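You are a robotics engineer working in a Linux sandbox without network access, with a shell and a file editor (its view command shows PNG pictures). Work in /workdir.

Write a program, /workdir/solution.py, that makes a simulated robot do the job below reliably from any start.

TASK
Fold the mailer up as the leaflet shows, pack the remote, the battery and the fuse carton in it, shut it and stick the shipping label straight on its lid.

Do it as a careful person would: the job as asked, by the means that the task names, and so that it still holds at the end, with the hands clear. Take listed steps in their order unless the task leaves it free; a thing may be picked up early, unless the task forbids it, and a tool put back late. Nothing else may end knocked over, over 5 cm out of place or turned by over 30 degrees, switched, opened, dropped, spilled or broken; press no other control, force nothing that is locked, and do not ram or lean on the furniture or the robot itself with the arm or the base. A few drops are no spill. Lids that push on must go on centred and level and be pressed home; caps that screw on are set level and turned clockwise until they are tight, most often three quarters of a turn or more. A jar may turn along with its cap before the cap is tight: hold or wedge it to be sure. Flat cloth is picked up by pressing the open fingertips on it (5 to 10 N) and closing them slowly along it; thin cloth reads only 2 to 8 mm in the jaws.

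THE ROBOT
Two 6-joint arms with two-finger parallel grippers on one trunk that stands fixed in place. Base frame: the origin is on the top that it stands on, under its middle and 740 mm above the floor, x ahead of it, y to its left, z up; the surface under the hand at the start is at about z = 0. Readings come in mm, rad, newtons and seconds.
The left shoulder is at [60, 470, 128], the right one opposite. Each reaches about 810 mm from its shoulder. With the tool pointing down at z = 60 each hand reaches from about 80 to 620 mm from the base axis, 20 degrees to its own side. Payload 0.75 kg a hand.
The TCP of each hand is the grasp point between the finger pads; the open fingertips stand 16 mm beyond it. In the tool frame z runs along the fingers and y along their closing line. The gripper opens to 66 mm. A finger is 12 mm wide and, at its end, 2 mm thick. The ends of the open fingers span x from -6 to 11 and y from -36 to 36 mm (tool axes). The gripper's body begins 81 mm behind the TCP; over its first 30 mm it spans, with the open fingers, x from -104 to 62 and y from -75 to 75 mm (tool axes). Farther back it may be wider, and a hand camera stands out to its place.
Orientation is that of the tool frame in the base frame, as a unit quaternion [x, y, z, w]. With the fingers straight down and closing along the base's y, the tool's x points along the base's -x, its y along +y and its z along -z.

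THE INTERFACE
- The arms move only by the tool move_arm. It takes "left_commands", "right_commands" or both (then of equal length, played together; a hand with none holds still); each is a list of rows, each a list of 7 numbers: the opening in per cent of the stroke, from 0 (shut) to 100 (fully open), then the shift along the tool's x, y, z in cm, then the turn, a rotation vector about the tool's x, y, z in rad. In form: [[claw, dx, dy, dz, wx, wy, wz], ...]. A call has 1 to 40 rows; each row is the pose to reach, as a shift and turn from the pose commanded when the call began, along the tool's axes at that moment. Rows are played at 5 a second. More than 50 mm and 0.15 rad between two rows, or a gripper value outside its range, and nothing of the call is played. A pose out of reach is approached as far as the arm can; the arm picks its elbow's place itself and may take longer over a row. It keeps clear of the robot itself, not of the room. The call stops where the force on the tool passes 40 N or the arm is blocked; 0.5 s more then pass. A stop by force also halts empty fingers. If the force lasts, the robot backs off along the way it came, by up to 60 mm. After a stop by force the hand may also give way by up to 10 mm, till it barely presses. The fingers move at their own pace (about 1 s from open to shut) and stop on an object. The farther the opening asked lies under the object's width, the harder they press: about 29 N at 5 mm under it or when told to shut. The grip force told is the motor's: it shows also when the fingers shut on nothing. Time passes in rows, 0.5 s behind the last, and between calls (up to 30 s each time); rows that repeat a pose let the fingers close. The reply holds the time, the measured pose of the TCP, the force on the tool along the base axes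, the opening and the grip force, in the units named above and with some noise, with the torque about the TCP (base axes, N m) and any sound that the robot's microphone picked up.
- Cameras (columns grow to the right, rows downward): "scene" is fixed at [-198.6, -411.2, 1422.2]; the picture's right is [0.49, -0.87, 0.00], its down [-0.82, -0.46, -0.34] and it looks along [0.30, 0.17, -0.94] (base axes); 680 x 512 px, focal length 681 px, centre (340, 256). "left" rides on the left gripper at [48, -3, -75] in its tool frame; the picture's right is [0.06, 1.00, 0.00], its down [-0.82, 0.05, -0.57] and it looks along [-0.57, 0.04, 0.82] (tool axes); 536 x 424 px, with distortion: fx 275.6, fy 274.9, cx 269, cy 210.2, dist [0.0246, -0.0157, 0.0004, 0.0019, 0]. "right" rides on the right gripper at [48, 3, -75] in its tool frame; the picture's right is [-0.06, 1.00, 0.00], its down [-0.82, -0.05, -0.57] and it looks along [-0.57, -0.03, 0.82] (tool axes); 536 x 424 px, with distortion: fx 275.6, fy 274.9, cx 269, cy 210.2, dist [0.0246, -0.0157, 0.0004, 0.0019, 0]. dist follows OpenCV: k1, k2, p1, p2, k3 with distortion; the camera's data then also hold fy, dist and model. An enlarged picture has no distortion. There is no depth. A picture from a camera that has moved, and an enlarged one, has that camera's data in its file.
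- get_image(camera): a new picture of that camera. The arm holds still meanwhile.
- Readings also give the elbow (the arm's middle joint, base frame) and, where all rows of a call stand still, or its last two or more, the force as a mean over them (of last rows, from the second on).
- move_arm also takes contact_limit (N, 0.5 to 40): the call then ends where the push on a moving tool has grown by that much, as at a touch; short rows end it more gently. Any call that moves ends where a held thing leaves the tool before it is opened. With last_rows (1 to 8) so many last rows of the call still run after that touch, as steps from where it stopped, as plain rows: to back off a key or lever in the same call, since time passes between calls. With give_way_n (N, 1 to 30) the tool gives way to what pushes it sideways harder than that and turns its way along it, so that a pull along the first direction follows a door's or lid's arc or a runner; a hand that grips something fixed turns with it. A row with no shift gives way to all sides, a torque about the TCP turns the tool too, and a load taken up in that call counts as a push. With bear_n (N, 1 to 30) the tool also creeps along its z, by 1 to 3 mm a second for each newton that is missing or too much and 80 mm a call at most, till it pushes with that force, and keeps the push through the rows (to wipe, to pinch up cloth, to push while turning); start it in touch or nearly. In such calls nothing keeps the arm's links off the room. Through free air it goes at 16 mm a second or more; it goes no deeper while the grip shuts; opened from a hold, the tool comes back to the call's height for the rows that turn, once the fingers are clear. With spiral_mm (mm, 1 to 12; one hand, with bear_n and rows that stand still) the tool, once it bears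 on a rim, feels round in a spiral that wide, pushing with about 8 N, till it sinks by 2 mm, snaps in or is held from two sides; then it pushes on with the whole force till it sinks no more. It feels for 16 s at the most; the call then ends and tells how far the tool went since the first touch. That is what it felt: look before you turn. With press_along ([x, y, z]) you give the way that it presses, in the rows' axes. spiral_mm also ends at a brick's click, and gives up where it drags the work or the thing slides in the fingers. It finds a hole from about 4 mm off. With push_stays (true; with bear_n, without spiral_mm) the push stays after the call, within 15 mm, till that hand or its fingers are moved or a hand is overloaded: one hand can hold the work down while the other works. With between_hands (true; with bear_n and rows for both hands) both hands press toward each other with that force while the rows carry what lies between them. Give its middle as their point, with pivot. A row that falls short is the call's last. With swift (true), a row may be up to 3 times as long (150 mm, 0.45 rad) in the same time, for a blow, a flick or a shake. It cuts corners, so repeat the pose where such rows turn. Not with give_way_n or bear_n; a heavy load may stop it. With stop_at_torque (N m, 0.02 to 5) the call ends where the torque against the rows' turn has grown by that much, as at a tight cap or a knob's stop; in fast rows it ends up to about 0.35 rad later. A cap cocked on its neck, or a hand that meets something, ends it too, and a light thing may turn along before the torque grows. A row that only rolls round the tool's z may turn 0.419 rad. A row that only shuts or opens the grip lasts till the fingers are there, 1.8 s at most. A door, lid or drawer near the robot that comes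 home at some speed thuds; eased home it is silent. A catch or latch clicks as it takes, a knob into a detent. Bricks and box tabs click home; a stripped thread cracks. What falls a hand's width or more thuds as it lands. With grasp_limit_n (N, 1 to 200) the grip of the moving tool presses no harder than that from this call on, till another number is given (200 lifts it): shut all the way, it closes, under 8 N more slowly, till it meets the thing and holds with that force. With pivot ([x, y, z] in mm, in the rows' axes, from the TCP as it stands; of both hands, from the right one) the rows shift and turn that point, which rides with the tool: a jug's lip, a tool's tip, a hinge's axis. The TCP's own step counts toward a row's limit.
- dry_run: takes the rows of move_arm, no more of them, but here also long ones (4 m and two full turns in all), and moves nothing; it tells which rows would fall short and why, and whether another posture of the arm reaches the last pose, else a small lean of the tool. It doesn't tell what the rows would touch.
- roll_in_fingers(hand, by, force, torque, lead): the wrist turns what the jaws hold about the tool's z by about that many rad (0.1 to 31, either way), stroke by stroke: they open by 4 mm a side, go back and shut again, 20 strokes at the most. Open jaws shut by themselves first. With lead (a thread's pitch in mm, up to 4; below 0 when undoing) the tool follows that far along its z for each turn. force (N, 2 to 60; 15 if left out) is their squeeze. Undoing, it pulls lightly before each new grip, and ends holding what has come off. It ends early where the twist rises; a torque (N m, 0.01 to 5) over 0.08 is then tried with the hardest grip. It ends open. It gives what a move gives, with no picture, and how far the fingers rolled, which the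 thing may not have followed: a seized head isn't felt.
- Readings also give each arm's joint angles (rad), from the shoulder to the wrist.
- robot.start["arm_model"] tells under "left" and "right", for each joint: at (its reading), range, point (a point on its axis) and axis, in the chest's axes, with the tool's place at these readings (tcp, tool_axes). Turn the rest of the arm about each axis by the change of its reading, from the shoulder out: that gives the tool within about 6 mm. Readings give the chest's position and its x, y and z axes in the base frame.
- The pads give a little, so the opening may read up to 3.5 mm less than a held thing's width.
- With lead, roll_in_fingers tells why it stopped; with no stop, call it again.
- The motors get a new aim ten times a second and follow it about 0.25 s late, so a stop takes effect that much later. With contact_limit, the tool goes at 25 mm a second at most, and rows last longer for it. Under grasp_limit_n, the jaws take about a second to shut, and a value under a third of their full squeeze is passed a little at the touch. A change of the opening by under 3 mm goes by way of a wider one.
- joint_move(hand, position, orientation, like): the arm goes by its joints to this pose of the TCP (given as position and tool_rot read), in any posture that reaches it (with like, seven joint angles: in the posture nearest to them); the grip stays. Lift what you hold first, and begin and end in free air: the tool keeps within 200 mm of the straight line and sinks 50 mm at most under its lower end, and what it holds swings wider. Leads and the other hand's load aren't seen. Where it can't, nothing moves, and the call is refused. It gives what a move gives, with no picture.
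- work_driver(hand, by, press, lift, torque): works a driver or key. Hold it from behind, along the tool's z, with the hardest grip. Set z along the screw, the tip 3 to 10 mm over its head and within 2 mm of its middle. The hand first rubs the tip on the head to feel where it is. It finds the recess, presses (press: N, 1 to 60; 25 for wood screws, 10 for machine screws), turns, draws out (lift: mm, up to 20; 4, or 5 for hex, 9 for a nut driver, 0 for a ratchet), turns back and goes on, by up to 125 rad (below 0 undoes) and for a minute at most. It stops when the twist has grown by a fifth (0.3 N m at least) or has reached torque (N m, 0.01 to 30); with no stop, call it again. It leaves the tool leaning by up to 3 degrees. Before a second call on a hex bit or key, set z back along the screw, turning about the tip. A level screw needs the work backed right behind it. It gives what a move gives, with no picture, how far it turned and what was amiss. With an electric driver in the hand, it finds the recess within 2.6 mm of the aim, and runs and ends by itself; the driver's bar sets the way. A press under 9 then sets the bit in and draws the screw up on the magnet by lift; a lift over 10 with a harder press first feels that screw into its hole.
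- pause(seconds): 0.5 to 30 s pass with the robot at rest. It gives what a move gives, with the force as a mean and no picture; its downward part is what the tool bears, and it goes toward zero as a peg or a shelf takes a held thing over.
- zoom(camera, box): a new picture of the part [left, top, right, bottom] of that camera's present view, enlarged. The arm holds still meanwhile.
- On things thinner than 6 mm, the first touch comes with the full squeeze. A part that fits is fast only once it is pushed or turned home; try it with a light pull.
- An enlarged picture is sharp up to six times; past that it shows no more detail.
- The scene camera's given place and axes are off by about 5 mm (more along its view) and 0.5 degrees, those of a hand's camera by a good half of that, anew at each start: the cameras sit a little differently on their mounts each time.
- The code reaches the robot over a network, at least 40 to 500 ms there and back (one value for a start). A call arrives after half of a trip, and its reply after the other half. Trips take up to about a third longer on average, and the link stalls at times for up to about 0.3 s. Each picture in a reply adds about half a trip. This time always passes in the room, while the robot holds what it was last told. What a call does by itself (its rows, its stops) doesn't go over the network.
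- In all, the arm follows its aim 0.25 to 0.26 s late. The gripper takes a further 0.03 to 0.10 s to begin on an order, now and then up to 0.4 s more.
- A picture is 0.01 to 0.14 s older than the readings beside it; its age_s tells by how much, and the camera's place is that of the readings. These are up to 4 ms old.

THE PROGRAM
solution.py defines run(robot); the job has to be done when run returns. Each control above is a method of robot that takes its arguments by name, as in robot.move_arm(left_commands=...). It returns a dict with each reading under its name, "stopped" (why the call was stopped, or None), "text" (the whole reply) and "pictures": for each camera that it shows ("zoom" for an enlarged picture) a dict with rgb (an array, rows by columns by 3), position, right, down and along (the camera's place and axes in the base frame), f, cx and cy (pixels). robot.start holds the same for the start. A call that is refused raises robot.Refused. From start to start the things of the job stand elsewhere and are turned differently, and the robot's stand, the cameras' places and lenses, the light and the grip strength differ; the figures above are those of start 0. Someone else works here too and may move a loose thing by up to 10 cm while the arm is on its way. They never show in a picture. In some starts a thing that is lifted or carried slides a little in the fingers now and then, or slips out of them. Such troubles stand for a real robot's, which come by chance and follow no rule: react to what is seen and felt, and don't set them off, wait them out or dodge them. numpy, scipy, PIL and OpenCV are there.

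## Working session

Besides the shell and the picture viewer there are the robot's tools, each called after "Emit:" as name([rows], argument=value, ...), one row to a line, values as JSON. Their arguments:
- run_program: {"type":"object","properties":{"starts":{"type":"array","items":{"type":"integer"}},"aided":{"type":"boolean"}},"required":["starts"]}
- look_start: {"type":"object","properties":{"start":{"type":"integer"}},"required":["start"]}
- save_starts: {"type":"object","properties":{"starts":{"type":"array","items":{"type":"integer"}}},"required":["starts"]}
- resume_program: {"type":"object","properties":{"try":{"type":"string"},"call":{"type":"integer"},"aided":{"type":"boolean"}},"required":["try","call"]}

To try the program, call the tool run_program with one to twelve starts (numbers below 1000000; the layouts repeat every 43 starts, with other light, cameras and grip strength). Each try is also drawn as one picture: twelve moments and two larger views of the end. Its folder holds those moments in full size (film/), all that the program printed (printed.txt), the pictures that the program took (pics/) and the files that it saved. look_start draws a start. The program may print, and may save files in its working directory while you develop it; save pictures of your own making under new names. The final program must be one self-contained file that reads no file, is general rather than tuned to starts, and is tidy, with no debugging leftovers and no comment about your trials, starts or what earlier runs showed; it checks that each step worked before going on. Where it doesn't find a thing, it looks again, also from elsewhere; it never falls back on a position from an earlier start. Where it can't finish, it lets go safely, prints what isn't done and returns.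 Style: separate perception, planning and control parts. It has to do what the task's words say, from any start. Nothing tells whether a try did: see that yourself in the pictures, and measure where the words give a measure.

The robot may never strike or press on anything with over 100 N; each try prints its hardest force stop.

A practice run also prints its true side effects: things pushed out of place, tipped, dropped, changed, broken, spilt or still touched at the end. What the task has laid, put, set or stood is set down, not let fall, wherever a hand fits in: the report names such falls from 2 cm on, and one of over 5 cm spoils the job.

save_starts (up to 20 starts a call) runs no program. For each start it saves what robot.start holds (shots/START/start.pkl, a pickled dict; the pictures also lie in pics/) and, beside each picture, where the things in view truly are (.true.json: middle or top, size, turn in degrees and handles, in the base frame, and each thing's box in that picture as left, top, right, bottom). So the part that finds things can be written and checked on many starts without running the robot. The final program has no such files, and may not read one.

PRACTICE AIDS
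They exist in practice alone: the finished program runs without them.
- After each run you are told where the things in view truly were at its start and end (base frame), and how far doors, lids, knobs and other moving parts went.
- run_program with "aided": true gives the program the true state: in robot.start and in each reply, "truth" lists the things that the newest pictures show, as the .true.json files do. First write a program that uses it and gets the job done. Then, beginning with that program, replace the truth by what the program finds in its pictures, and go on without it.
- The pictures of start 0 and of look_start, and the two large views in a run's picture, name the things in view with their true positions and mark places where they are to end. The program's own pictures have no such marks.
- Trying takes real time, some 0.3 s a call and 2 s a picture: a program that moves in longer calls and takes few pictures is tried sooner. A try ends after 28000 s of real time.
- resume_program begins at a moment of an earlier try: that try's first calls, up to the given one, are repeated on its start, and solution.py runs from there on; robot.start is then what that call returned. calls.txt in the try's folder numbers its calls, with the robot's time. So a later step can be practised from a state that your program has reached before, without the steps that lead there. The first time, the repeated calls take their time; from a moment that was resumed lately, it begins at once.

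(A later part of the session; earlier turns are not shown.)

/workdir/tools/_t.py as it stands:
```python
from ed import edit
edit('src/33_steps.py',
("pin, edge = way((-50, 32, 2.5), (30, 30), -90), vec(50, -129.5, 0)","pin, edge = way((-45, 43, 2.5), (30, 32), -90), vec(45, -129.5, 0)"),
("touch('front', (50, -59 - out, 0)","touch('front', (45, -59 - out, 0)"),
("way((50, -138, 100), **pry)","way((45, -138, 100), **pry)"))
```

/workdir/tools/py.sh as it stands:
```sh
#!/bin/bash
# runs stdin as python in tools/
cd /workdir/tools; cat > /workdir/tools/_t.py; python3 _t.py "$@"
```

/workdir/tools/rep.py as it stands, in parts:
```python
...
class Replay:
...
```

```bash
cd /workdir && for s in 277 280 266 264 281; do echo "== $s"; grep -n "tuck_in" runs/043_start$s/moves.txt | cut -c1-260 | head -14; done; cat tools/tuck.py
```

```text
== 277
307:@318 tuck_in
312:#322 763s tuck_in:1402 r[-55 0 155] e[0.3 -0.1 1. ] F[9 -4 -1] w0 l[-94 -11 74] e[-1. -0.8 0.6] F[4 3 22] w0 | [282, 29, 2] -90 t0 F91 B85 L52 T59 oL90 rL94 iL85 beL90 feL90 wL94
313:#323 765s tuck_in:1405 r[-63 -65 160] e[-0.8 0.2 -1.8] F[-9 3 2] w0 | [282, 29, 2] -90 t0 F91 B85 L52 T59 oL90 rL95 iL85 beL90 feL90 wL94
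314:#324 769s tuck_in:1409 r[-69 -63 78] e[-7.3 -11.5 10.5] F[-2 -8 9] w0 l[-94 -11 74] e[-1.2 -1. 0.6] F[4 4 19] w0 | [282, 29, 2] -90 t0 F91 B85 L64 T96 oL90 rL95 iL85 beL90 feL90 wL94
315:#325 770s tuck_in:1411 r[-31 -96 108] e[-1.5 -0.6 -2. ] F[1 1 -4] w0 l[-94 -11 74] e[-1.4 -1. 0.5] F[4 3 22] w0 | [282, 29, 2] -90 t0 F91 B85 L52 T59 oL90 rL95 iL85 beL90 feL90 wL94
316:#326 776s tuck_in:1413 r[232 15 253] e[1.7 -0. 2.6] F[2 -3 -3] w66 l[-230 12 251] e[0.1 -2.5 1.3] F[0 0 -2] w66 | [282, 29, 2] -90 t0 B85 L52 T59 oR90 rR95 beR90 wR89 oL90 rL95 iL85 beL90 wL94
318:@328 tuck_in
323:#332 791s tuck_in:1409 r[-69 -63 78] e[-6.8 -11.4 10.4] F[-2 -10 9] w0 l[-94 -11 74] e[-0.7 -0.6 0.6] F[4 7 26] w0 | [282, 30, 2] -90 t0 F91 B85 L64 T96 oL90 rL95 iL85 beL90 feL90 wL94
324:#333 793s tuck_in:1411 r[-30 -95 108] e[-0.4 -0.3 -1.5] F[1 1 -3] w0 l[-94 -11 74] e[-0.7 -0.7 0.6] F[3 3 23] w0 | [282, 30, 2] -90 t0 F91 B85 L52 T59 oL90 rL95 iL85 beL90 feL90 wL94
325:#334 799s tuck_in:1413 r[232 19 249] e[1.8 3.8 -0.7] F[3 -4 -2] w66 l[-230 14 251] e[-0.2 -1. 1.1] F[0 0 -4] w66 | [282, 30, 2] -90 t0 B85 L52 oR90 rR95 iR85 beR90 wR89 oL90 rL95 iL85 beL90 wL94
327:@336 tuck_in
332:#340 814s tuck_in:1409 r[-69 -64 77] e[-6.6 -12. 9.7] F[-1 -10 9] w0 l[-93 -11 74] e[-0.5 -1.1 0.6] F[2 6 22] w0 | [282, 30, 2] -90 t0 F91 B85 L64 T96 oL90 rL95 iL85 beL90 feL90 wL94
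333:#341 815s tuck_in:1411 r[-32 -95 108] e[-1.7 -0.3 -1.6] F[0 0 -2] w0 l[-94 -11 74] e[-0.6 -1.1 0.5] F[3 4 24] w0 | [282, 30, 2] -90 t0 F91 B85 L52 T59 oL90 rL95 iL85 beL90 feL90 wL94
334:#342 821s tuck_in:1413 r[230 15 252] e[-0.2 0.3 1.7] F[4 -4 -3] w66 l[-230 13 252] e[0.2 -2. 1.6] F[-1 0 -3] w66 | [282, 30, 2] -90 t0 B85 L52 T59 oR90 rR95 beR90 wR89 oL90 rL95 iL85 beL90 wL94
== 280
324:@335 tuck_in
329:#339 759s tuck_in:1402 r[-54 1 154] e[0.7 0.6 0.1] F[9 -5 -2] w0 l[-93 -11 74] e[0.2 -1.4 1.4] F[3 5 24] w0 | [288, 31, 2] -90 t0 F91 B85 L52 T58 oL90 rL95 iL85 beL90 feL90 wL93
330:#340 761s tuck_in:1405 r[-63 -63 157] e[-0.7 2.1 -6. ] F[-10 3 2] w0 | [288, 31, 2] -90 t0 F91 B85 L52 T58 oL90 rL95 iL85 beL90 feL90 wL93
331:#341 764s tuck_in:1409 r[-70 -64 77] e[-7.5 -12.2 9.6] F[-1 -10 10] w0 l[-93 -11 74] e[0.2 -1.5 1.3] F[0 6 24] w0 | [288, 32, 2] -90 t0 F91 B85 L64 T96 oL90 rL95 iL85 beL90 feL90 wL93
332:#342 766s tuck_in:1411 r[-30 -93 104] e[-0.1 1.7 -6.4] F[1 0 -4] w0 l[-93 -11 74] e[0.2 -1.5 1.4] F[1 1 24] w0 | [288, 32, 2] -90 t0 F91 B85 L52 T58 oL90 rL95 iL85 beL90 feL90 wL93
333:#343 772s tuck_in:1413 r[230 16 247] e[-0.1 1.1 -2.6] F[2 -3 -3] w66 l[-230 14 251] e[0.4 -1.1 1.3] F[0 -1 -4] w66 | [288, 32, 2] -90 t0 B85 L52 T58 oR90 rR95 iR85 beR90 wR89 oL90 rL95 beL90 wL93
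335:@345 tuck_in
340:#349 786s tuck_in:1409 r[-69 -64 77] e[-6.9 -12. 9.4] F[-1 -11 10] w0 l[-92 -11 75] e[0.5 -1. 1.6] F[1 6 27] w0 | [288, 32, 2] -90 t0 F91 B85 L64 T96 oL90 rL95 iL85 beL90 feL90 wL93
341:#350 788s tuck_in:1411 r[-30 -94 105] e[-0.2 1. -5.4] F[1 1 -4] w0 l[-92 -11 75] e[0.5 -1. 1.6] F[2 4 25] w0 | [288, 32, 2] -90 t0 F91 B85 L52 T58 oL90 rL95 iL85 beL90 feL90 wL93
342:#351 794s tuck_in:1413 r[231 15 252] e[0.5 0.4 2. ] F[4 -4 -3] w65 l[-229 14 250] e[0.5 -0.6 0.4] F[0 0 -4] w66 | [288, 32, 2] -90 t0 B85 L52 oR90 rR95 iR85 beR90 wR89 oL90 rL95 iL85 beL90 wL93
344:@353 tuck_in
349:#357 808s tuck_in:1409 r[-70 -64 76] e[-8. -12.2 9.1] F[-2 -10 9] w0 l[-93 -10 74] e[-0.2 -0.4 1.4] F[1 8 26] w0 | [288, 32, 2] -90 t0 F91 B85 L64 T95 oL90 rL95 iL85 beL90 feL90 wL93
350:#358 810s tuck_in:1411 r[-30 -95 104] e[-0.4 0.1 -5.6] F[1 0 -4] w0 l[-93 -10 74] e[-0.2 -0.4 1.5] F[1 3 23] w0 | [288, 32, 2] -90 t0 F91 B85 L52 T58 oL90 rL95 iL85 beL90 feL90 wL93
351:#359 816s tuck_in:1413 r[229 14 251] e[-0.7 -1. 0.7] F[3 -4 -4] w66 l[-230 15 252] e[-0.3 0.2 1.8] F[-1 0 -5] w66 | [288, 32, 2] -90 t0 B85 L52 T58 oR90 rR95 iR85 beR90 wR89 oL90 rL95 beL90 wL93
== 266
316:@329 tuck_in
321:#333 788s tuck_in:1402 l[54 1 154] e[-1.3 0.8 0.1] F[-6 -4 -2] w0 r[94 -11 73] e[1. -0.7 -0.3] F[-3 0 20] w0 | [256, 42, 2] -98 t0 F91 B85 L52 T59 oR90 rR95 iR85 beR90 feR90 wR89
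322:#334 790s tuck_in:1405 l[62 -65 160] e[0.3 -0.1 -2.1] F[5 3 0] w0 | [256, 42, 2] -98 t0 F91 B85 L52 T59 oR90 rR95 iR85 beR90 feR90 wR89
323:#335 793s tuck_in:1409 l[68 -59 75] e[5.6 -7.6 8. ] F[0 -10 11] w0 r[94 -10 71] e[1.2 -0. -1.7] F[-6 5 18] w0 | [263, 38, 2] -101 t0 F91 B85 L64 T96 oR90 rR95 iR84 beR90 feR90 wR90
324:#336 795s tuck_in:1411 l[30 -95 109] e[-0. 0.1 -1. ] F[-1 0 -4] w0 r[94 -10 71] e[1.3 0. -1.9] F[-3 3 21] w0 | [263, 38, 2] -101 t0 F91 B85 L53 T59 oR90 rR95 iR84 beR90 feR90 wR90
325:#337 801s tuck_in:1413 l[-228 15 250] e[1.8 0.2 0.3] F[-1 -4 -2] w66 r[230 16 251] e[0.4 0.6 1.4] F[0 1 -3] w66 | [263, 38, 2] -101 t0 B85 L47 T59 oR90 rR95 iR85 beR90 wR89 oL90 rL82 iL97 wL93
327:@339 tuck_in
332:#343 815s tuck_in:1402 l[54 0 154] e[-0.8 0.2 -0.2] F[-5 -6 -1] w0 r[95 -10 73] e[1.9 -0.4 -0.4] F[-4 1 22] w0 | [263, 38, 2] -101 t0 F91 B85 L52 T59 oR90 rR95 iR85 beR90 feR90 wR89
333:#344 816s tuck_in:1405 l[61 -65 161] e[-0.7 0.3 -1.4] F[6 3 1] w0 | [263, 38, 2] -101 t0 F91 B85 L52 T59 oR90 rR95 iR85 beR90 feR90 wR89
334:#345 820s tuck_in:1409 l[71 -62 77] e[9.2 -10.3 9.1] F[-1 -13 14] w0 r[95 -10 73] e[1.8 -0.3 -0.5] F[-1 3 21] w0 | [263, 37, 2] -102 t0 F91 B85 L64 T96 oR90 rR95 iR84 beR90 feR90 wR89
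335:#346 822s tuck_in:1411 l[29 -95 110] e[-0.5 -0.3 0.1] F[0 -1 -5] w0 r[95 -10 73] e[2.2 -0.3 -0.5] F[-5 0 21] w0 | [263, 37, 2] -102 t0 F91 B85 L52 T59 oR90 rR95 iR84 beR90 feR90 wR89
336:#347 828s tuck_in:1413 l[-229 18 252] e[1. 3.1 1.5] F[-1 -4 -3] w65 r[231 13 251] e[0.8 -1.5 1.4] F[-1 0 -3] w66 | [263, 37, 2] -102 t0 B85 L52 oR90 rR95 iR85 beR90 wR89 oL90 rL82 iL97 beL90 wL93
338:@349 tuck_in
343:#353 843s tuck_in:1409 l[62 -51 70] e[0. 0.6 2.8] F[-3 -8 11] w0 r[95 -11 73] e[1.9 -0.7 -0.4] F[1 2 23] w0 | [263, 37, 2] -102 t0 F91 B85 L83 T100 oR90 rR95 iR85 beR90 feR90 wR89
== 264
293:@304 tuck_in
298:#308 765s tuck_in:1402 l[54 0 154] e[-0.8 0.3 -0. ] F[-7 -4 -2] w0 r[92 -11 74] e[-1. -0.6 1.2] F[-2 6 26] w0 | [331, 44, 2] -83 t0 F91 B85 L52 T58 oR90 rR93 iR87 beR90 feR90 wR89
299:#309 767s tuck_in:1405 l[60 -66 161] e[-2.1 -0.8 -2.5] F[8 2 2] w0 | [331, 44, 2] -83 t0 F91 B85 L52 T58 oR90 rR93 iR87 beR90 feR90 wR89
300:#310 771s tuck_in:1409 l[61 -50 69] e[-1.5 1.2 2.1] F[-1 -5 12] w0 r[92 -11 74] e[-1.3 -0.6 1.1] F[0 6 27] w0 | [331, 44, 2] -83 t0 F91 B85 L82 T101 oR90 rR93 iR87 beR90 feR90 wR89
301:#311 772s tuck_in:1411 l[30 -96 108] e[-0.1 -1.2 -2. ] F[-1 0 -4] w0 r[92 -11 74] e[-1.3 -0.6 1.2] F[-1 2 25] w0 | [331, 44, 2] -83 t0 F87 B85 L81 T94 oR90 rR93 iR87 beR90 feR90 wR89
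302:#312 778s tuck_in:1413 l[-229 13 250] e[0.6 -2.4 -0.2] F[-2 -3 -1] w66 r[231 15 250] e[0.7 -0.1 -0.1] F[0 2 -2] w66 | [331, 44, 2] -83 t0 B85 L81 oR90 rR92 iR87 beR90 wR89 oL90 rL84 iL96 beL90 wL96
== 281
309:@321 tuck_in
314:#325 770s tuck_in:1402 r[-55 -2 152] e[-0.4 -2.1 -1.8] F[8 -4 -3] w0 l[-93 -13 73] e[0.3 -2.7 0.5] F[0 2 24] w0 | [295, -1, 2] -97 t0 F91 B85 L52 T58 oL90 rL95 iL85 beL90 feL90 wL92
315:#326 771s tuck_in:1405 r[-62 -65 158] e[-0.3 0.1 -4.8] F[-6 2 0] w0 | [295, -1, 2] -97 t0 F91 B85 L52 T58 oL90 rL95 iL85 beL90 feL90 wL92
316:#327 775s tuck_in:1409 r[-62 -49 69] e[0.1 2.6 2.1] F[2 -5 12] w0 l[-93 -13 73] e[0.4 -2.7 0.4] F[2 3 24] w0 | [295, -1, 2] -97 t0 F91 B85 L81 T102 oL90 rL95 iL85 beL90 feL90 wL92
317:#328 777s tuck_in:1411 r[-31 -96 107] e[-1.4 -1.1 -3.2] F[2 0 -3] w0 l[-93 -13 73] e[0.2 -2.7 0.4] F[0 2 24] w0 | [295, -1, 2] -97 t0 F86 B85 L80 T94 oL90 rL95 iL85 beL90 feL90 wL92
318:#329 783s tuck_in:1413 r[230 12 250] e[0. -2.7 -0.4] F[2 -3 -4] w66 l[-231 16 251] e[-1.2 0.6 1.2] F[1 0 -2] w66 | [295, -1, 2] -97 t0 B85 L80 oR90 rR84 iR95 beR90 wR89 oL90 rL95 beL90 wL92
import numpy as np, math
D=math.pi/180
def geo(back,L,T):
    H=complex(59,1.5)+71*np.exp(1j*back*D); C=H+114.5*np.exp(1j*(back+L)*D); return H,C,np.exp(1j*(back+L+T)*D)
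def spot(rise,T,out,force=0,back=84,lean=None):
    H,C,d=geo(back,180-back-rise,T); n=1j*d
    return C+d*out-2.5*n, n*force, np.interp(T-rise,(30,85),(-10,-24)) if lean is None else lean
def sim(path,mu=0.4,k=5.5,extra=0,off=0j,L=43,T=59,Lmax=89,Tmax=114,kv=0.9,kz=1.3,show=False,back=84.5,N=600,half=25):
    f=path[0][0]+off; anchors={}; log=[]; minclear=99; Fmax=0
    for a,b in zip(path,path[1:]+path[-1:]):
        for i in range(N):
            s=(i+1)/N; p=a[0]+(b[0]-a[0])*s+off; push=a[1]+(b[1]-a[1])*s; lean=a[2]+(b[2]-a[2])*s
            for _ in range(4):
                H,C,d=geo(back,L,T); n=1j*d; E=C+64.8*d
                Ff=complex(kv*(p-f).real,kz*(p-f).imag)+push; tL=tT=0
                side=np.exp(1j*(90-lean-half)*D); ns=-1j*side; cs=[]
                r=(f-C)/d
                if 0<r.real<64.8 and -3<r.imag<6: cs.append(('tip',f,n,r.imag+3,r.real,True))
                r=(E-f)/side
                if 0<r.real<60 and -3<r.imag<6: cs.append(('edge',E,ns,3+r.imag,r.real,True))
                r=(C-f)/side
                if 0<r.real<60 and -3<r.imag<6: cs.append(('corner',C,ns,3+r.imag,r.real,True))
                W=complex(-58.5,72.5); r=(W-C)/d
                if 40<r.real<66.5 and abs(r.imag)<3:
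                    if r.real>64.8: v=E-W; cs.append(('wall',W,v/abs(v),max(3-abs(v),0),r.real,False))
                    else: cs.append(('wall',W,-n*np.sign(r.imag),3-abs(r.imag),-r.real*np.sign(r.imag),False))
                if abs(E.imag-72.5)<1: minclear=min(minclear,E.real+58.5)
                new={}; Fc=0
                for name,at,nn,pen,t,fing in cs:
                    Nn=8*pen; t0=anchors.get(name,t); ft=np.clip(8*(t-t0),-mu*Nn,mu*Nn); new[name]=t-ft/8
                    F=nn*Nn-1j*nn*ft
                    tL+=((at-H).conjugate()*F).imag; tT+=((at-C).conjugate()*F).imag
                    if fing: Ff-=F; Fc+=F
                anchors=new; Fmax=max(Fmax,Fc.real)
                Lmax,Tmax=max(L,Lmax),max(T,Tmax)
                tL+=16-1.05*k*(L-0.555*Lmax); tT-=k*(T-0.555*Tmax)
                dead=lambda x,h: math.copysign(max(abs(x)-h,0),x)
                L+=dead(tL,6.5*k+extra)*1.2e-4; T+=dead(tT,6.5*k)*5e-4; f+=Ff*0.02
        r=(f-C)/d; log.append((L,T,r.real,E.real,E.imag,Fc.real))
        if show: print(f'L{L:.0f} T{T:.0f} out{r.real:.0f} edge({E.real:.0f},{E.imag:.0f}) f({f.real:.0f},{f.imag:.0f}) F({Fc.real:.1f},{Fc.imag:.1f})',*anchors)
    return log,minclear,Fmax
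def old(start=53,bent=60):
    return [spot(start,bent-25,50)]+[spot(r,t,50,(t-bent)/10) for r,t in ((start,bent),(47,85),(46,103),(44,117),(34,118),(25,112))]+[spot(23,85,42,0,88,-22),(complex(-95,110),0,-15)]
def vsim(path,mu,extra,off,half,L=43,T=59,k=5.5,kv=0.9,kz=1.3,back=84.5,N=900):
    Z=np.zeros(len(mu)); L=L+Z; T=T+Z; Lmax=80+Z; Tmax=114+Z; f=path[0][0]+off; an=np.zeros((4,len(mu))); Fmax=Z; clear=Z+99
    for a,b in zip(path,path[1:]+path[-1:]):
        for i in range(N):
            s=(i+1)/N; p=a[0]+(b[0]-a[0])*s+off; push=a[1]+(b[1]-a[1])*s; lean=a[2]+(b[2]-a[2])*s
            H,C,d=geo(back,L,T); n=1j*d; E=C+64.8*d; W=complex(-58.5,72.5)+Z
            side=np.exp(1j*(90-lean-half)*D); ns=-1j*side
            r=np.array([(f-C)/d,(E-f)/side,(C-f)/side,(W-C)/d]); sg=np.sign(r[3].imag); end=r[3].real>64.8
            pen=(3+r.imag)*(r.real>0)*(r.real<64.8)*(r.imag<6); pen[3]=np.where(end,3-abs(E-W),3-abs(r[3].imag)); Nn=8*np.maximum(pen,0)
            t=r.real.copy(); t[3]*=-sg; nn=np.array([n,ns,ns,np.where(end,(E-W)/abs(E-W),-n*sg)]); at=np.array([f,E,C,W])
            ft=np.clip(8*(t-an),-mu*Nn,mu*Nn); an=t-ft/8; F=nn*(Nn-1j*ft); Fc=F[:3].sum(0)
            tL=((at-H).conj()*F).imag.sum(0); tT=((at-C).conj()*F).imag.sum(0)
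            Lmax,Tmax,Fmax=np.maximum(L,Lmax),np.maximum(T,Tmax),np.maximum(Fmax,Fc.real)
            clear=np.where(abs(E.imag-72.5)<1.5,np.minimum(clear,E.real+58.5),clear)
            tL+=16-1.05*k*(L-0.555*Lmax); tT-=k*(T-0.555*Tmax); dead=lambda x,h:x-np.clip(x,-h,h)
            L=L+dead(tL,6.5*k+extra)*2e-4; T=T+dead(tT,6.5*k)*8e-4; f=f+(kv*(p-f).real+1j*kz*(p-f).imag+push-Fc)*0.03
    return L,T,E,clear,Fmax
from itertools import product
G=np.array(list(product((0.32,0.38,0.5),(-25,0,25,50,90),(0,3,-3,3j,-3j),(20,25,30),(0.55,1.3))))
def rate(path,**k):
    L,T,E,c,F=vsim(path,G[:,0].real,G[:,1].real,G[:,2],G[:,3].real,kv=G[:,4].real,**k); ok=((E.imag<69)&(T>82)).reshape(3,5,-1)
    return ' | '.join(' '.join(f'{100*x:3.0f}' for x in row) for row in ok.mean(2))+f'  F {np.median(F):.0f}/{F.max():.0f} clear {np.percentile(c,5):.0f} L {np.median(L):.0f}'
def mk(stages,start=53,bent=60):
    return [spot(start,bent-25,50),spot(start,bent,stages[0][2])]+[spot(*s[:4],84,*s[4:]) for s in stages]+[spot(23,85,42,0,88,-22),(complex(-95,110),0,-15)]
```

```bash
cd /workdir && cat src/10_geometry.py | sed -n 120,252p; sed -n 1,110p src/30_planning.py
```

```text
                     np.arccos(np.clip(M[..., 2, 2], -1, 1)), np.arctan2(M[..., 2, 1], -M[..., 2, 0])], -1)


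def corners(xs, ys, zs):
    return np.array(list(product(xs, ys, zs)), float)


def wire(points, step=16):
    """Points along the edges of the convex body that these span."""
    hull = ConvexHull(points)
    edges = {tuple(sorted(pair)) for face in hull.simplices for pair in zip(face, np.roll(face, 1))}
    lines = [np.linspace(a, b, int(np.linalg.norm(b - a) / step) + 2) for a, b in hull.points[list(edges), :]]
    return np.unique(np.concatenate(lines).round(2), axis=0)


FINGER = np.concatenate([corners((-5, 5), (0, 1.5), [0]), corners((-25, 20), (6, 27), [-55]),
                         corners((-31, 25), (8, 27), [-69]), corners((-21, 15), (10, 27), [-90])])
GRIPPER = [corners((-21, 15), (-75, 75), (-114, -90)), corners((-33, 33), (-33, 33), (-235, -114)),
           corners((15, 59), (-23, 23), (-130, -85)),
           np.r_[corners([-107], (-24, 24), (-155, -115)), corners([-30], (-45, 45), (-150, -115))]]
FINGER_WIRE, GRIPPER_WIRE = wire(FINGER, 25), np.concatenate([wire(part, 40) for part in GRIPPER])


def both_fingers(points, opening):
    return [(points + (0, opening / 2, 0)) * (1, s, 1) for s in (1, -1)]


# ---- The loose things. An item's frame lies on the table, with x along its short side.
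ITEMS = {'remote': vec(48, 100, 16), 'battery': vec(40, 66, 16), 'fuse carton': vec(42, 60, 16)}
LABEL, FEEDER = vec(58, 80, 0), vec(120, 118, 75)
FEEDER_LIP = -16.5  # along the label's y; beyond it the label hangs free
HALF_TURN = on_table(0, 0, np.pi)


def rectangle(size, z=0):
    return np.array([(x * size[0] / 2, y * size[1] / 2, z) for x, y in ((-1, -1), (1, -1), (1, 1), (-1, 1))])


def feeder_outline(label):
    return label(rectangle(FEEDER) + (0, FEEDER_LIP + FEEDER[1] / 2, 0))


def along_edges(outline, step, shortest=9):
    """Points spread along a closed outline, and the outline's direction at each."""
    points, directions = [], []
    for a, b in zip(outline, np.roll(outline, -1, 0)):
        length = np.linalg.norm(b - a)
        if length >= shortest:
            count = max(1, int(length / step))
            points += [a + (b - a) * (i + 0.5) / count for i in range(count)]
            directions += [(b - a) / length] * count
    return np.array(points), np.array(directions)


# ---- The mailer. Its frame lies on the table under the floor's middle: u to its right, v toward the lid.
CARD = 3.0


def both_halves(half):
    return half + [(-u, v) for u, v in reversed(half) if u]


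def die_line():
    """Each panel as (parent, point on its crease, the crease's axis, outline), all as it lies flat."""
    notch = [(0, -119), (5.5, -120.5), (9.5, -124.5), (11, -130)]
    panels = {
        'floor': (None, (0, 0), (1, 0), both_halves([(98.3, -59), (98.3, 59)])),
        'front': ('floor', (0, -59), (-1, 0), both_halves(notch + [(95, -130), (95, -59)])),
        'back': ('floor', (0, 59), (1, 0), both_halves([(95, 59), (95, 130)])),
        'lid': ('back', (0, 130), (1, 0), both_halves([(87.2, 130), (87.2, 244.5)])),
        'tuck': ('lid', (0, 244.5), (1, 0),
                 both_halves([(82.2, 244.5), (82.3, 286), (81, 294.8), (76.2, 302.4), (69, 307.5), (60, 309.3)])),
    }
    ear = [(95, 62.6), (145.8, 62.6), (149.6, 66.5), (149.6, 112), (124.8, 125.7), (95, 127.6)]
    wing = [(87.2, 133), (97, 134.3), (107, 138.2), (117.3, 144.7), (128.4, 154.7), (138.7, 166.8),
            (148.7, 181.4), (148.7, 216), (87.2, 238.2)]
    for s in (1, -1):
        for name, parent, u, outline in (
                ('outer', 'floor', 98.3, [(98.3, -60.3), (169.4, -60.3), (169.4, 60.3), (98.3, 60.3)]),
                ('rim', ('outer', s), 169.4, [(169.4, -55.9), (176.2, -55.9), (176.2, 55.9), (169.4, 55.9)]),
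                ('inner', ('rim', s), 176.2, [(176.2, -55.9), (244.8, -53), (244.8, 53), (176.2, 55.9)]),
                ('back ear', 'back', 95, ear),
                ('front ear', 'front', 95, [(a, -b) for a, b in reversed(ear)]),
                ('wing', 'lid', 87.2, wing)):
            panels[name, s] = (parent, (s * u, 0), (0, -s), [(s * a, b) for a, b in outline[::s]])
    return panels


PANELS = die_line()
BLANK = np.array(both_halves([
    (0, -119), (5.5, -120.5), (9.5, -124.5), (11, -130), (95, -130), (95, -127.6), (124.8, -125.7), (149.6, -112),
    (149.6, -66.5), (145.8, -62.6), (145.8, -60.3), (169.4, -60.3), (170, -55.9), (244.8, -53), (244.8, -42.8),
    (247.9, -40.4), (247.9, -21.8), (244.8, -19.3), (244.8, 19.3), (247.9, 21.8), (247.9, 40.4), (244.8, 42.8),
    (244.8, 53), (170, 55.9), (169.4, 60.3), (145.8, 60.3), (145.8, 62.6), (149.6, 66.5), (149.6, 112),
    (124.8, 125.7), (95, 127.6), (97, 134.3), (107, 138.2), (117.3, 144.7), (128.4, 154.7), (138.7, 166.8),
    (148.7, 181.4), (148.7, 216), (87.2, 238.2), (87.2, 244.5), (82.2, 244.5), (82.3, 286), (81, 294.8),
    (76.2, 302.4), (69, 307.5), (60, 309.3)]))


PANEL_RIMS = {name: along_edges(np.array([(u, v, CARD / 2) for u, v in panel[3]]), 10, 4)[0]
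              for name, panel in PANELS.items()}


def crease(name, angle):
    _, point, axis, _ = PANELS[name]
    R, p = rot(vec(*axis, 0) * angle * DEG), vec(*point, CARD / 2)
    return Frame(p - R @ p, R)


def panel_frame(name, angles):
    """What carries a panel from where it lies flat to where the creases' angles (degrees) put it."""
    return panel_frame(PANELS[name][0], angles) @ crease(name, angles.get(name, 0)) if name else Frame()


class Mailer:
    """Where the mailer stands, how far its creases are folded, and the steps that a picture can't vouch for."""

    def __init__(self, frame, angles=(), done=()):
        self.frame, self.angles, self.done = frame, {**dict.fromkeys(PANELS, 0.0), **dict(angles)}, set(done)

    def changed(self, frame=None, angles=(), done=()):
        return Mailer(frame or self.frame, {**self.angles, **dict(angles)}, self.done | set(done))

    def points(self):
        """Points on the rims of all panels, in the mailer's own frame."""
        return np.concatenate([panel_frame(name, self.angles)(rim) for name, rim in PANEL_RIMS.items()])


def as_seen_by(hand, angles):
    """The angles, named so that side 1 is this hand's side."""
    return {(name if isinstance(name, str) else (name[0], name[1] * SIDE[hand])): angle for name, angle in angles.items()}


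# ======================================================================
# Planning: ways for the hands, and the room that they need
# ======================================================================
JOINT_LOW, JOINT_HIGH = vec(-3.0, -1.7, -3.0, -2.95, 0.2, -2.95), vec(3.0, 1.2, 2.95, 2.95, 2.15, 2.95)
REACH = 600
AMPLE = 14  # mm to spare beyond which more is no better
FAST = 235
DOWN = np.diag([1., -1, -1])
MIRROR = vec(-1, 1, 1)


class Way:
    """A point on a hand's way: its frame, the opening in mm, and the force in N to push with."""

    def __init__(self, frame, opening, push=(0, 0, 0)):
        self.frame, self.opening, self.push = frame, opening, vec(*push)

    def but(self, up=0, opening=None, push=(0, 0, 0)):
        return Way(self.frame.shifted(UP * up), self.opening if opening is None else opening, push)

    def placed(self, frame):
        return Way(frame @ self.frame, self.opening, frame.R @ self.push)

    def on_side_of(self, hand):
        if hand == 'right':
            return self
        return Way(Frame(self.frame.p * MIRROR, MIRROR[:, None] * self.frame.R * (1, -1, 1)), self.opening, self.push * MIRROR)

    def points(self):
        return self.frame(np.concatenate([GRIPPER_WIRE, *both_fingers(FINGER_WIRE, self.opening)]))


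def hand_axes(lean, camera):
    """The axes of a hand that leans toward (x, y) by so many degrees, with its camera on the side of this bearing."""
    return rot(vec(-lean[1], lean[0], 0) * DEG) @ rot_z(camera * DEG) @ DOWN


def way(point, lean=(0, 0), camera=0, opening=0, finger=(0, 0), push=(0, 0, 0)):
    """The way that puts the middle of the fingertips at a point, or else the tip that lies toward `finger`."""
    R = hand_axes(lean, camera)
    return Way(Frame(vec(*point) - R[:, 1] * np.sign(R[:2, 1] @ finger) * opening / 2, R), opening, push)


HOME = way((230, 15, 250), (10, 0), 0, STROKE)
BESIDE = way((170, -70, 150), (10, -4), 0, 40)


class Plan:
    """A step's moves in the mailer's frame. The worker's and the helper's ways each have +u on their own side."""

    def __init__(self, hand, done=()):
        self.hand, self.moves, self.result, self.done = hand, [], {}, set(done)
        self.worker = self.helper = self.pin = HOME

    def go(self, worker=(), helper=(), brace=0, **how):
        """Adds a move. With `brace`, the helper leans against that share of the worker's push."""
        if brace:
            helper = [self.pin.but(push=self.pin.push + brace * w.push * (1, -1, 0)) for w in worker]
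        self.worker, self.helper = [self.worker, *worker][-1], [self.helper, *helper][-1]
        ways = {hand: [w.on_side_of(hand) for w in ways]
                for hand, ways in ((self.hand, worker), (OTHER[self.hand], helper)) if ways}
        self.moves.append((ways, how))

    def hold(self, spot, force):
        """The helper, from above this spot, pins it down."""
        self.pin = spot.but(push=spot.push - UP * force)
        self.go(helper=[spot.but(12)], learn=0.4)
        self.go(helper=[spot.but(push=self.pin.push * share) for share in (0, 0.5, 1)], speed=50, within=9)

    def leave(self, worker=(), helper=()):
        self.go([*worker, HOME], [*helper, HOME], speed=FAST)

    def expect(self, angles):
        self.result.update(as_seen_by(self.hand, angles))

    def ways(self):
        return {hand: [w for ways, _ in self.moves for w in ways.get(hand, ())] for hand in HANDS}


def pose_of(frame):
    return vec(*frame.p[:2], frame.yaw)


def carried(points, poses):
    """The points as each pose (x, y, yaw) on the table carries them."""
    flat = (points[:, 0] + 1j * points[:, 1]) * np.exp(1j * poses[:, 2:]) + poses[:, :1] + 1j * poses[:, 1:2]
    return np.stack(np.broadcast_arrays(flat.real, flat.imag, points[:, 2]), -1)


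def undersides(points, cell=12):
    """Of the points over each small square of the table, the lowest."""
    points = points[points[:, 2].argsort()]
    return points[np.unique((points[:, :2] // cell) @ (1, 1000), return_index=True)[1]]


def swept(ways):
    return undersides(np.concatenate([w.points() for some in ways.values() for w in some]))


def reach_slack(ways, poses=np.zeros((1, 3))):
    """For each pose of the ways' frame, about how many mm the arms have to spare in reach and joint range."""
    slack = np.full(len(poses), np.inf)
    for hand, some in ways.items():
        frames = [w.frame @ Frame(-TIP) for w in some]
        tcp = Frame(carried(np.array([f.p for f in frames]), poses), rot_z(poses[:, 2:]) @ np.array([f.R for f in frames]))
        q, wrist = inverse(hand, tcp), tcp.p - tcp.R[..., 2] * WRIST_TO_TCP - SHOULDER[hand]
        q = np.unwrap(q, axis=1)
        slack = np.min([slack, REACH - np.linalg.norm(wrist, axis=-1).max(1),
                        150 * np.minimum(q - JOINT_LOW, JOINT_HIGH - q).min((1, 2))], 0)
    return slack
```

```bash
cd /workdir && sed -n '/stick/,$p' runs/043_start265/moves.txt | cut -c1-230 | head -60; sed -n '/^# ---- The label/,$p' src/36_handling.py
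```

```text
@414 stick
  label fit None
  label fit None
#415 954s look_closely:2073 r[278 -115 218] e[-0.1 -2.9 -1.5] F[-5 2 1] w66 | [261, 66, 2] -90 t0 F88 B85 L97 oR90 rR94 feR90 oL90 rL85 iL95 beL90 feL90 wL95
#416 956s look_closely:2074 r[358 -141 185] e[0.9 -2. -0.4] F[-4 3 3] w66 | [261, 66, 2] -90 t0 F88 B85 L97 rR94 feR90 oL90 rL85 iL95 beL90 feL90 wL95
  label fit (-2,-1,1.1)
  #417 saw label err(-1,-0,-0.2)
  label (4, ('left', (50, -65, 0), 0))
#419 960s withdraw:2079 r[279 -114 220] e[0.6 -2.7 -0.4] F[4 -2 -3] w66 | [261, 66, 2] -90 t0 F88 B85 L97 oR90 rR94 feR90 oL90 rL85 iL95 beL90 feL90 wL95
#420 962s go_home:1992 l[-228 12 252] e[1.7 -3.2 1.9] F[1 1 2] w66 r[229 14 250] e[-0.9 -1.3 0.1] F[4 -4 -4] w66 | [261, 66, 2] -90 t0 B85 L97 oR90 rR94 iR85 beR90 wR89 oL90 rL85 iL95 beL90 wL95
#421 968s peel:2290 l[292 -130 159] e[1.8 -1.4 -3.5] F[1 1 2] w60 | [261, 66, 2] -90 t0 F88 B85 L97 T82 oR90 rR94 iR85 beR90 feR90 wR89
#422 969s peel:2291 l[290 -128 111] e[0.2 0.3 -1.5] F[2 0 2] w60 | [261, 66, 2] -90 t0 F88 B85 L97 T82 oR90 rR94 iR85 beR90 feR90 wR89
#423 970s peel:2292 l[289 -129 81] e[-0.7 -0.6 -1.2] F[1 0 2] w60 | [261, 66, 2] -90 t0 F88 B85 L97 T82 oR90 rR94 iR85 beR90 feR90 wR89
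#424 974s peel:2299 l[315 -150 80] e[0.6 3. -2.9] F[10 2 1] w0 | [261, 66, 2] -90 t0 F88 B85 L97 T82 oR90 rR94 iR85 beR90 feR90 wR89
#425 976s peel:2303 l[333 -123 159] e[-1.1 0.2 -0.3] F[-10 -4 0] w0 | [261, 66, 2] -90 t0 F88 B85 L97 T82 oR90 rR94 iR85 beR90 feR90 wR89
#426 978s peel:2304 l[335 -121 197] e[0.8 2.8 -12.1] F[1 0 -4] w0 | [261, 66, 2] -90 t0 F88 B85 L97 T82 oR90 rR94 iR85 beR90 feR90 wR89
   >> 427 ['stopped in row 5 (left hand): the force on the tool passed its limit at 40 N (the readings are from after the stop) (hand on the other arm); the comma']
#427 979s label_slip:2310 l[281 -116 175] e[0. 0. 0.] F[-10 -3 -2] w0 | [261, 66, 2] -90 t0 F88 B85 L97 T82 oR90 rR94 iR85 beR90 feR90 wR89
   >> 428 ['stopped in row 3 (left hand): the force on the tool passed its limit at 40 N (the readings are from after the stop) (hand on the other arm); the comma']
#428 981s label_slip:2310 l[248 -109 178] e[0. 0. 0.] F[-16 -4 -1] w0 | [261, 66, 2] -90 t0 F88 B85 L97 T82 oR90 rR94 iR85 beR90 feR90 wR89
  GET CLEAR None
#429 982s let_go:1925 l[248 -111 180] e[-0.3 -2.2 1.9] F[-22 -6 -5] w12 r[222 9 257] e[0.1 -0.5 0.1] F[19 7 4] w65 | [261, 66, 2] -90 t0 F88 B85 L97 T82 oR90 rR94 iR85 beR90 feR90 wR89
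#430 988s go_home:1992 l[-229 6 253] e[1.4 -9. 3. ] F[4 3 2] w66 r[219 1 245] e[-11.4 -13.9 -4.9] F[1 -1 0] w66 | [261, 66, 2] -90 t0 F88 B85 L97 oR90 rR94 iR85 beR90 feR90 wR89 oL90 rL85 beL90 wL95
  #432 988s (268,60,-90.8) d(0,0,-0.1) wR85
@432 stick
  label fit None
  label fit None
#433 993s label_slip:2310 l[-17 -7 176] e[3.2 -6.9 5.6] F[1 0 2] w0 | [261, 66, 2] -90 t0 F88 L97 B85 T82 rR94 oL90 rL85 iL95 feL90 wL95
  label fit None
#436 999s stick:2338 l[4 12 221] e[0.1 -1.4 8.8] F[4 3 0] w0 | [261, 66, 2] -90 t0 B85 L97 F88 T82 rR94 oL90 rL85 iL95 beL90 wL95
#437 1003s hold_lid:1639 l[5 14 190] e[0.8 0.8 8.2] F[0 0 2] w0 r[48 -8 106] e[-20.4 -15.6 7.1] F[4 -3 1] w0 | [261, 66, 2] -90 t0 F88 B85 L97 T82 oR90 rR94 iR85 beR90 feR90 wR89
#438 1004s hold_lid:1640 r[47 -13 86] e[-21.4 -19.9 4.7] F[-1 0 2] w0 | [261, 66, 2] -90 t0 F88 B85 L97 T82 oR90 rR94 iR85 beR90 feR90 wR89
#439 1006s hold_lid:1640 r[52 -13 72] e[-15.6 -20.4 2.8] F[0 -3 7] w0 | [261, 66, 2] -90 t0 F88 B85 L97 T82 oR90 rR94 iR85 beR90 feR90 wR89
#440 1007s perform:1898 r[50 -8 83] e[-17.5 -15.3 1.3] F[-1 0 -4] w0 | [261, 66, 2] -90 t0 F88 B85 L97 T82 oR90 rR94 iR85 beR90 feR90 wR89
#441 1010s perform:1898 l[6 13 192] e[2.2 -0.3 9.9] F[0 0 0] w0 r[186 -19 150] e[-14.2 -18.9 -0.4] F[-5 3 0] w0 | [261, 66, 2] -90 t0 F88 B85 L97 oR90 rR94 iR85 beR90 feR90 wR89 rL85 wL95
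#442 1015s perform:1898 l[5 11 224] e[1.4 -1.9 11.3] F[1 1 1] w0 r[218 1 248] e[-12.1 -13.7 -2.3] F[3 -2 -2] w66 | [261, 66, 2] -90 t0 B85 L97 F88 T82 rR94 wR89 rL85 iL95 beL90 wL95
#443 1021s go_home:1992 l[-228 9 255] e[1.8 -6.5 4.9] F[0 1 -2] w66 r[218 1 248] e[-12.5 -13.7 -2.1] F[1 0 -1] w66 | [261, 66, 2] -90 t0 F88 B85 L97 oR90 rR94 iR85 beR90 feR90 wR89 oL90 rL85 beL90 wL95
  #445 1021s (268,60,-90.7) d(0,-0,0.1) wR92 doubt0.03
  label fit None
  label fit None
#446 1027s label_slip:2310 l[-18 -8 177] e[2. -8.1 7.2] F[1 1 2] w0 | [261, 66, 2] -90 t0 F88 L97 B85 T82 rR94 oL90 rL85 iL95 feL90 wL95
  label fit None
#449 1031s go_home:1992 l[-229 5 253] e[1.2 -9.5 3.4] F[3 4 3] w66 r[218 1 248] e[-12.3 -14. -2. ] F[-2 1 1] w66 | [261, 66, 2] -90 t0 F88 B85 L97 oR90 rR94 iR85 beR90 feR90 wR89 oL90 rL85 beL90 wL95
@449 press_label
  by right slack 57
#450 1036s hold_lid:1639 r[1 25 137] e[-14.3 -11.9 6.3] F[8 -4 -1] w0 l[-61 5 109] e[6.5 -2.2 9.5] F[-3 -4 0] w0 | [261, 66, 2] -90 t0 F88 B85 L97 T82 rR94 oL90 rL85 iL95 beL90 feL90 wL95
#451 1037s hold_lid:1640 l[-60 3 91] e[8. -4.1 9.5] F[0 1 3] w0 | [261, 66, 2] -90 t0 F88 B85 L97 T82 oL90 rL85 iL95 beL90 feL90 wL95
#452 1038s hold_lid:1640 l[-60 4 82] e[7.7 -3.3 11.8] F[2 -1 13] w0 | [261, 65, 2] -90 t0 F88 B85 L97 T82 oL90 rL85 iL95 beL90 feL90 wL95
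#453 1040s perform:1898 l[-62 4 89] e[6.1 -2.8 6.9] F[1 -1 0] w0 | [261, 66, 2] -90 t0 F88 B85 L97 T82 rR94 oL90 rL85 iL95 beL90 feL90 wL95
#454 1043s perform:1898 r[176 -37 149] e[-14.3 -16.9 -1.4] F[-5 2 0] w0 l[-197 -7 153] e[3.3 -6.8 3.4] F[2 4 0] w0 | [261, 66, 2] -90 t0 F88 B85 L97 oR90 rR94 iR85 beR90 feR90 wR89 oL90 rL85 iL95 wL95
#455 1048s perform:1898 l[-230 9 253] e[0.5 -6.2 3.5] F[1 2 -3] w66 r[217 -1 250] e[-13.4 -15.6 -0.1] F[4 -4 -3] w66 | [261, 66, 2] -90 t0 F88 B85 L97 oR90 rR94 iR85 beR90 feR90 wR89 oL90 rL85 beL90 wL95
  #457 1048s (268,60,-90.7) d(1,0,0.0) 
@457 press_label
  by right slack 57
#458 1055s hold_lid:1639 r[1 25 138] e[-13.6 -13. 7. ] F[9 -4 -1] w0 l[-62 6 107] e[6. -1.2 7.3] F[-3 -3 0] w0 | [267, 62, 2] -93 t0 F88 B85 L97 T82 rR94 oL90 rL85 iL95 beL90 feL90 wL95
#459 1057s hold_lid:1640 l[-62 4 89] e[5.9 -3.5 7. ] F[-1 0 2] w0 | [268, 62, 2] -93 t0 F88 B85 L97 T82 oL90 rL85 iL95 beL90 feL90 wL95
#460 1058s hold_lid:1640 l[-61 6 83] e[7. -1.5 13.2] F[0 0 18] w0 | [268, 60, 2] -93 t0 F88 B85 L97 T82 oL90 rL85 iL95 beL90 feL90 wL95
#461 1059s perform:1898 l[-62 7 87] e[5.5 -0.7 5.6] F[1 0 0] w0 | [268, 61, 2] -93 t0 F88 B85 L97 T82 oL90 rL85 iL95 beL90 feL90 wL95
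#462 1063s perform:1898 r[175 -36 148] e[-14.8 -15.9 -1.6] F[-5 3 1] w0 l[-198 -3 152] e[2.4 -3.4 1.6] F[3 5 1] w0 | [268, 61, 2] -93 t0 F88 B85 L97 oR90 rR94 iR85 beR90 feR90 wR89 oL90 rL85 iL95 feL90
#463 1068s perform:1898 l[-231 11 254] e[-0.5 -3.8 3.9] F[0 0 -3] w66 r[219 -1 250] e[-10.9 -15.2 0.4] F[4 -4 -4] w65 | [268, 61, 2] -93 t0 F88 B85 L97 oR90 rR94 iR85 beR90 feR90 wR89 oL90 rL85 iL95 wL95
```

```bash
cd /workdir && cat tools/rep.py | head -50; tools/py.sh <<'E'
from rep import *
r=Replay('/workdir/runs/043_start265')
for n,name,k,rep in r.log:
    if n in (426,427,428,429): print(n,name,rep['text'][:1200],'\n')
E
grep -h "stopped in" runs/04[0-3]*/moves.txt | sed 's/.*stopped in row [0-9]*//' | sed 's/at [0-9]* N//' | cut -c1-140 | sort | uniq -c
```

```text
"""offline replay helpers"""
import sys,os,pickle,glob,json,time,types,numpy as np
from PIL import Image
sol=types.ModuleType('sol'); sys.modules['sol']=sol
exec(compile(''.join(open(f).read() for f in sorted(glob.glob('/workdir/src/*.py'))),'/workdir/solution.py','exec'),sol.__dict__)
globals().update({k:v for k,v in sol.__dict__.items() if not k.startswith('__')})
np.set_printoptions(precision=1,suppress=True,linewidth=200)
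def short(n): return n[0].upper() if isinstance(n, str) else ''.join(w[0] for w in n[0].split()) + ('R' if n[1] > 0 else 'L')
def fmt(A, lim=2.5): return ' '.join(f'{short(n)}{a:.0f}' for n, a in A.items() if abs(a) > lim)
def fpose(F): return f'({F.p[0]:.0f},{F.p[1]:.0f},{F.yaw / DEG:.1f})' if F else 'NONE'
class Replay:
    class Refused(Exception): pass
    def __init__(s,d):
        s.d=d if '/' in d else '/workdir/runs/'+d; s.log,s.data,s.G=pickle.load(open(s.d+'/log.pkl','rb')); s.i=0; s.byn={e[0]:e for e in s.log}
        s.files={}
        for c in('left','right','zoom'):
            ns=[e[0] for e in s.log[1:] if c in e[3]['pictures']]; fs=sorted(glob.glob(f'{s.d}/pics/*_{c}.png'),key=lambda f:int(os.path.basename(f).split('_')[0]))
            s.files.update({(n,c):f for n,f in zip(ns[::-1],fs[::-1])})
        s.views={e[1]:e for e in s.data if e[0]=='view'}
    @property
    def start(s): return s.reply(0)
    def reply(s,n):
        r=dict(s.byn[n][3]); r['pictures']={c:{**p,'rgb':np.array(Image.open(s.files.get((n,c),f'{s.d}/pics/000_{c}.png')).convert('RGB'))} for c,p in r['pictures'].items()}; return r
    def next(s,name):
        s.i+=1; assert s.log[s.i][1]==name,(s.i,name,s.log[s.i][1]); return s.reply(s.log[s.i][0])
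    def move_arm(s,**k): return s.next('move_arm')
    def get_image(s,**k): return s.next('get_image')
    def zoom(s,**k): return s.next('zoom')
    def truth(s,n): return {t['name']:t for e in s.log if e[0]<=n for t in e[3].get('truth') or []}
    def view(s,n):
        _,_,hand,frame,q,mount,width,_=s.views[n]; v=View(s.reply(n)['pictures'][hand],frame); v.hand,v.q,v.n,v.grip=hand,q,n,frame@mount.inverse()
        for f in both_fingers(FINGER,width): v.hide(v.grip(f))
        return v
    def err(s,name,F,n):
        t=s.truth(n)['shipping label' if name=='label' else name]
        if F is None: return None
        D=(s.G@on_table(*t['centre'][:2],t['yaw']*DEG)).inverse()@F
        return on_table(*D.p[:2],D.yaw if name=='label' else wrap(2*D.yaw)/2)
def save(name,tiles,cols,scale=1):
    tiles=[np.clip(t,0,255).astype('u1') for t in tiles]; tiles+=[0*tiles[0]]*(-len(tiles)%cols)
    im=np.vstack([np.hstack(tiles[i:i+cols]) for i in range(0,len(tiles),cols)])
    Image.fromarray(cv2.resize(im,None,fx=scale,fy=scale,interpolation=cv2.INTER_AREA if scale<1 else cv2.INTER_CUBIC)).save(name)

_d=open('/workdir/exp/dev2.py').read(); exec(_d[_d.index('TRUE_NAMES = '):_d.index('def short')]+_d[_d.index('def true_angles'):_d.index('class Spy')])
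def true_mailer(R,n):
    T={t['name']:t for k in (n-1,n) for t in R.byn[k][3].get('truth') or []}; A=true_angles(T); F=true_pose(T,A); return (R.G@F if F and R.G else None),A
def ck(run,n=None):
    ns=sorted(int(os.path.basename(f)[:-4]) for f in glob.glob(f'/workdir/runs/{run}/ck/[0-9]*.pkl'))
    return pickle.load(open(f'/workdir/runs/{run}/ck/{n or ns[-1]}.pkl','rb'))[0]
426 move_arm time_s: 978.0
left_position: [146.7, -250.7, 188.9]
left_tool_rot: [-0.191, 0.813, -0.46, -0.302]
left_force: [-0.1, -0.9, -3.8]
left_moment: [-0.1, 0.0, 0.11]
left_width: 0.0
left_gripper_force: 32.8
left_joint angles: [1.304, 0.876, 0.0, 0.716, 0.953, 0.712, 1.29]
left_elbow: [133.7, 211.3, 271.8]
right_position: [271.6, -160.8, 269.3]
right_tool_rot: [-0.68, 0.724, 0.098, 0.057]
right_force: [1.9, 2.1, 1.0]
right_moment: [-0.02, 0.04, 0.01]
right_width: 65.9
right_gripper_force: 0.1
right_joint angles: [0.874, -0.038, 0.0, 1.497, 0.182, 1.546, -0.627]
right_elbow: [90.4, -435.6, 430.9]
left joints allow a turn about the tool's z of: [4.363, -1.745]
right joints allow a turn about the tool's z of: [3.665, -2.443]
chest position: [-0.1, -0.1, 128.0]
chest axes: [[1.0, 0.0, 0.0], [0.0, 1.0, 0.0], [0.0, 0.0, 1.0]] 

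427 move_arm time_s: 979.4
left_position: [155.5, -195.5, 171.7]
left_tool_rot: [-0.067, 0.889, -0.401, -0.211]
left_force: [-2.8, 9.9, -2.4]
left_moment: [-0.05, 0.03, 0.01]
left_width: 0.0
left_gripper_force: 32.2
left_joint angles: [1.272, 0.719, 0.0, 0.935, 0.777, 0.848, 1.087]
left_elbow: [130.8, 238.7, 318.5]
right_position: [267.0, -149.5, 272.6]
right_tool_rot: [-0.665, 0.735, 0.114, 0.067]
right_force: [1.2, 2.4, 1.2]
right_moment: [-0.17, 0.0, 0.02]
right_width: 65.8
right_gripper_force: 0.0
right_joint angles: [0.89, -0.037, 0.0, 1.491, 0.204, 1.52, -0.574]
right_elbow: [88.9, -433.2, 430.5]
left joints allow a turn about the tool's z of: [4.014, -1.92]
right joints allow a turn about the tool's z of: [3.491, -2.443]
chest position: [-0.1, -0.1, 128.0]
chest axes: [[1.0, 0.0001, 0.0], [-0.0001, 1.0, 0.0], [0.0, 0.0, 1.0]]
stops so far: 1, the hardest at 40 N
stopped in row 5 (left hand): the force on the tool passed its limit at 40 N (the readings are from after the stop) (hand on the other arm); the commanded pose is now the measured one 

428 move_arm time_s: 980.9
left_position: [161.4, -162.8, 175.7]
left_tool_rot: [-0.065, 0.89, -0.391, -0.226]
left_force: [-4.0, 15.6, -1.4]
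left_moment: [-1.81, -0.4, 1.47]
left_width: 0.0
left_gripper_force: 33.3
left_joint angles: [1.232, 0.611, 0.0, 1.114, 0.855, 0.86, 0.986]
left_elbow: [132.1, 260.8, 337.8]
right_position: [268.4, -154.0, 278.4]
right_tool_rot: [-0.661, 0.738, 0.117, 0.075]
right_force: [5.0, -17.8, 2.9]
right_moment: [-0.06, 0.08, 0.81]
right_width: 65.3
right_gripper_force: 0.0
right_joint angles: [0.878, -0.054, 0.0, 1.492, 0.209, 1.52, -0.576]
right_elbow: [87.4, -435.6, 431.1]
left joints allow a turn about the tool's z of: [4.014, -1.92]
right joints allow a turn about the tool's z of: [3.491, -2.443]
chest position: [-0.1, -0.1, 128.0]
chest axes: [[1.0, 0.0, 0.0], [0.0, 1.0, 0.0], [0.0, 0.0, 1.0]]
stops so far: 2, the hardest at 40 N
stopped in row 3 (left hand): the force on the tool passed its limit at 40 N (the readings are from after the stop) (hand on the other arm); the commanded pose is now the measured one 

429 move_arm time_s: 982.3
left_position: [159.3, -162.5, 177.5]
left_tool_rot: [-0.07, 0.888, -0.389, -0.234]
left_force: [-5.7, 21.6, -4.9]
left_mean force: [-6.24, 23.28, -4.12]
left_moment: [-2.06, -0.27, 1.86]
left_width: 12.3
left_gripper_force: 0.0
left_joint angles: [1.232, 0.611, 0.0, 1.11, 0.864, 0.871, 0.997]
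left_elbow: [132.1, 260.8, 337.8]
right_position: [268.0, -154.1, 278.6]
right_tool_rot: [-0.66, 0.738, 0.119, 0.073]
right_force: [6.6, -19.2, 4.2]
right_mean force: [5.84, -19.29, 4.43]
right_moment: [0.13, 0.03, 0.76]
right_width: 65.1
right_gripper_force: 0.1
right_joint angles: [0.876, -0.054, 0.0, 1.492, 0.215, 1.522, -0.576]
right_elbow: [87.4, -435.6, 431.1]
left joints allow a turn about the tool's z of: [4.014, -2.094]
right joints allow a turn about the tool's z of: [3.491, -2.443]
chest position: [-0.1, -0.1, 128.0]
chest axes: [[1.0, 0.0, 0.0], [0.0, 1.0, 0.0], [0.0, 0.0, 1.0]]
stops so far: 2, the hardest at 40 N 

      2  (left hand): the force on the tool passed its limit  (the readings are from after the stop) (hand on the other arm); the comma']
      6  (left hand): the force on the tool passed its limit  (the readings are from after the stop); the commanded pose is now the mea']
      3  (left hand): the held thing left the tool; the commanded pose is now the measured one']
      1  (right hand): the arm was blocked (arm near the robot's body); the commanded pose is now the measured one"]
      2  (right hand): the force on the tool passed its limit  (the readings are from after the stop); the commanded pose is now the m']
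      2  (right hand): the force on the tool passed its limit  (the readings are from after the stop); the commanded pose is now the me']
      2  (right hand): the held thing left the tool; the commanded pose is now the measured one']
```

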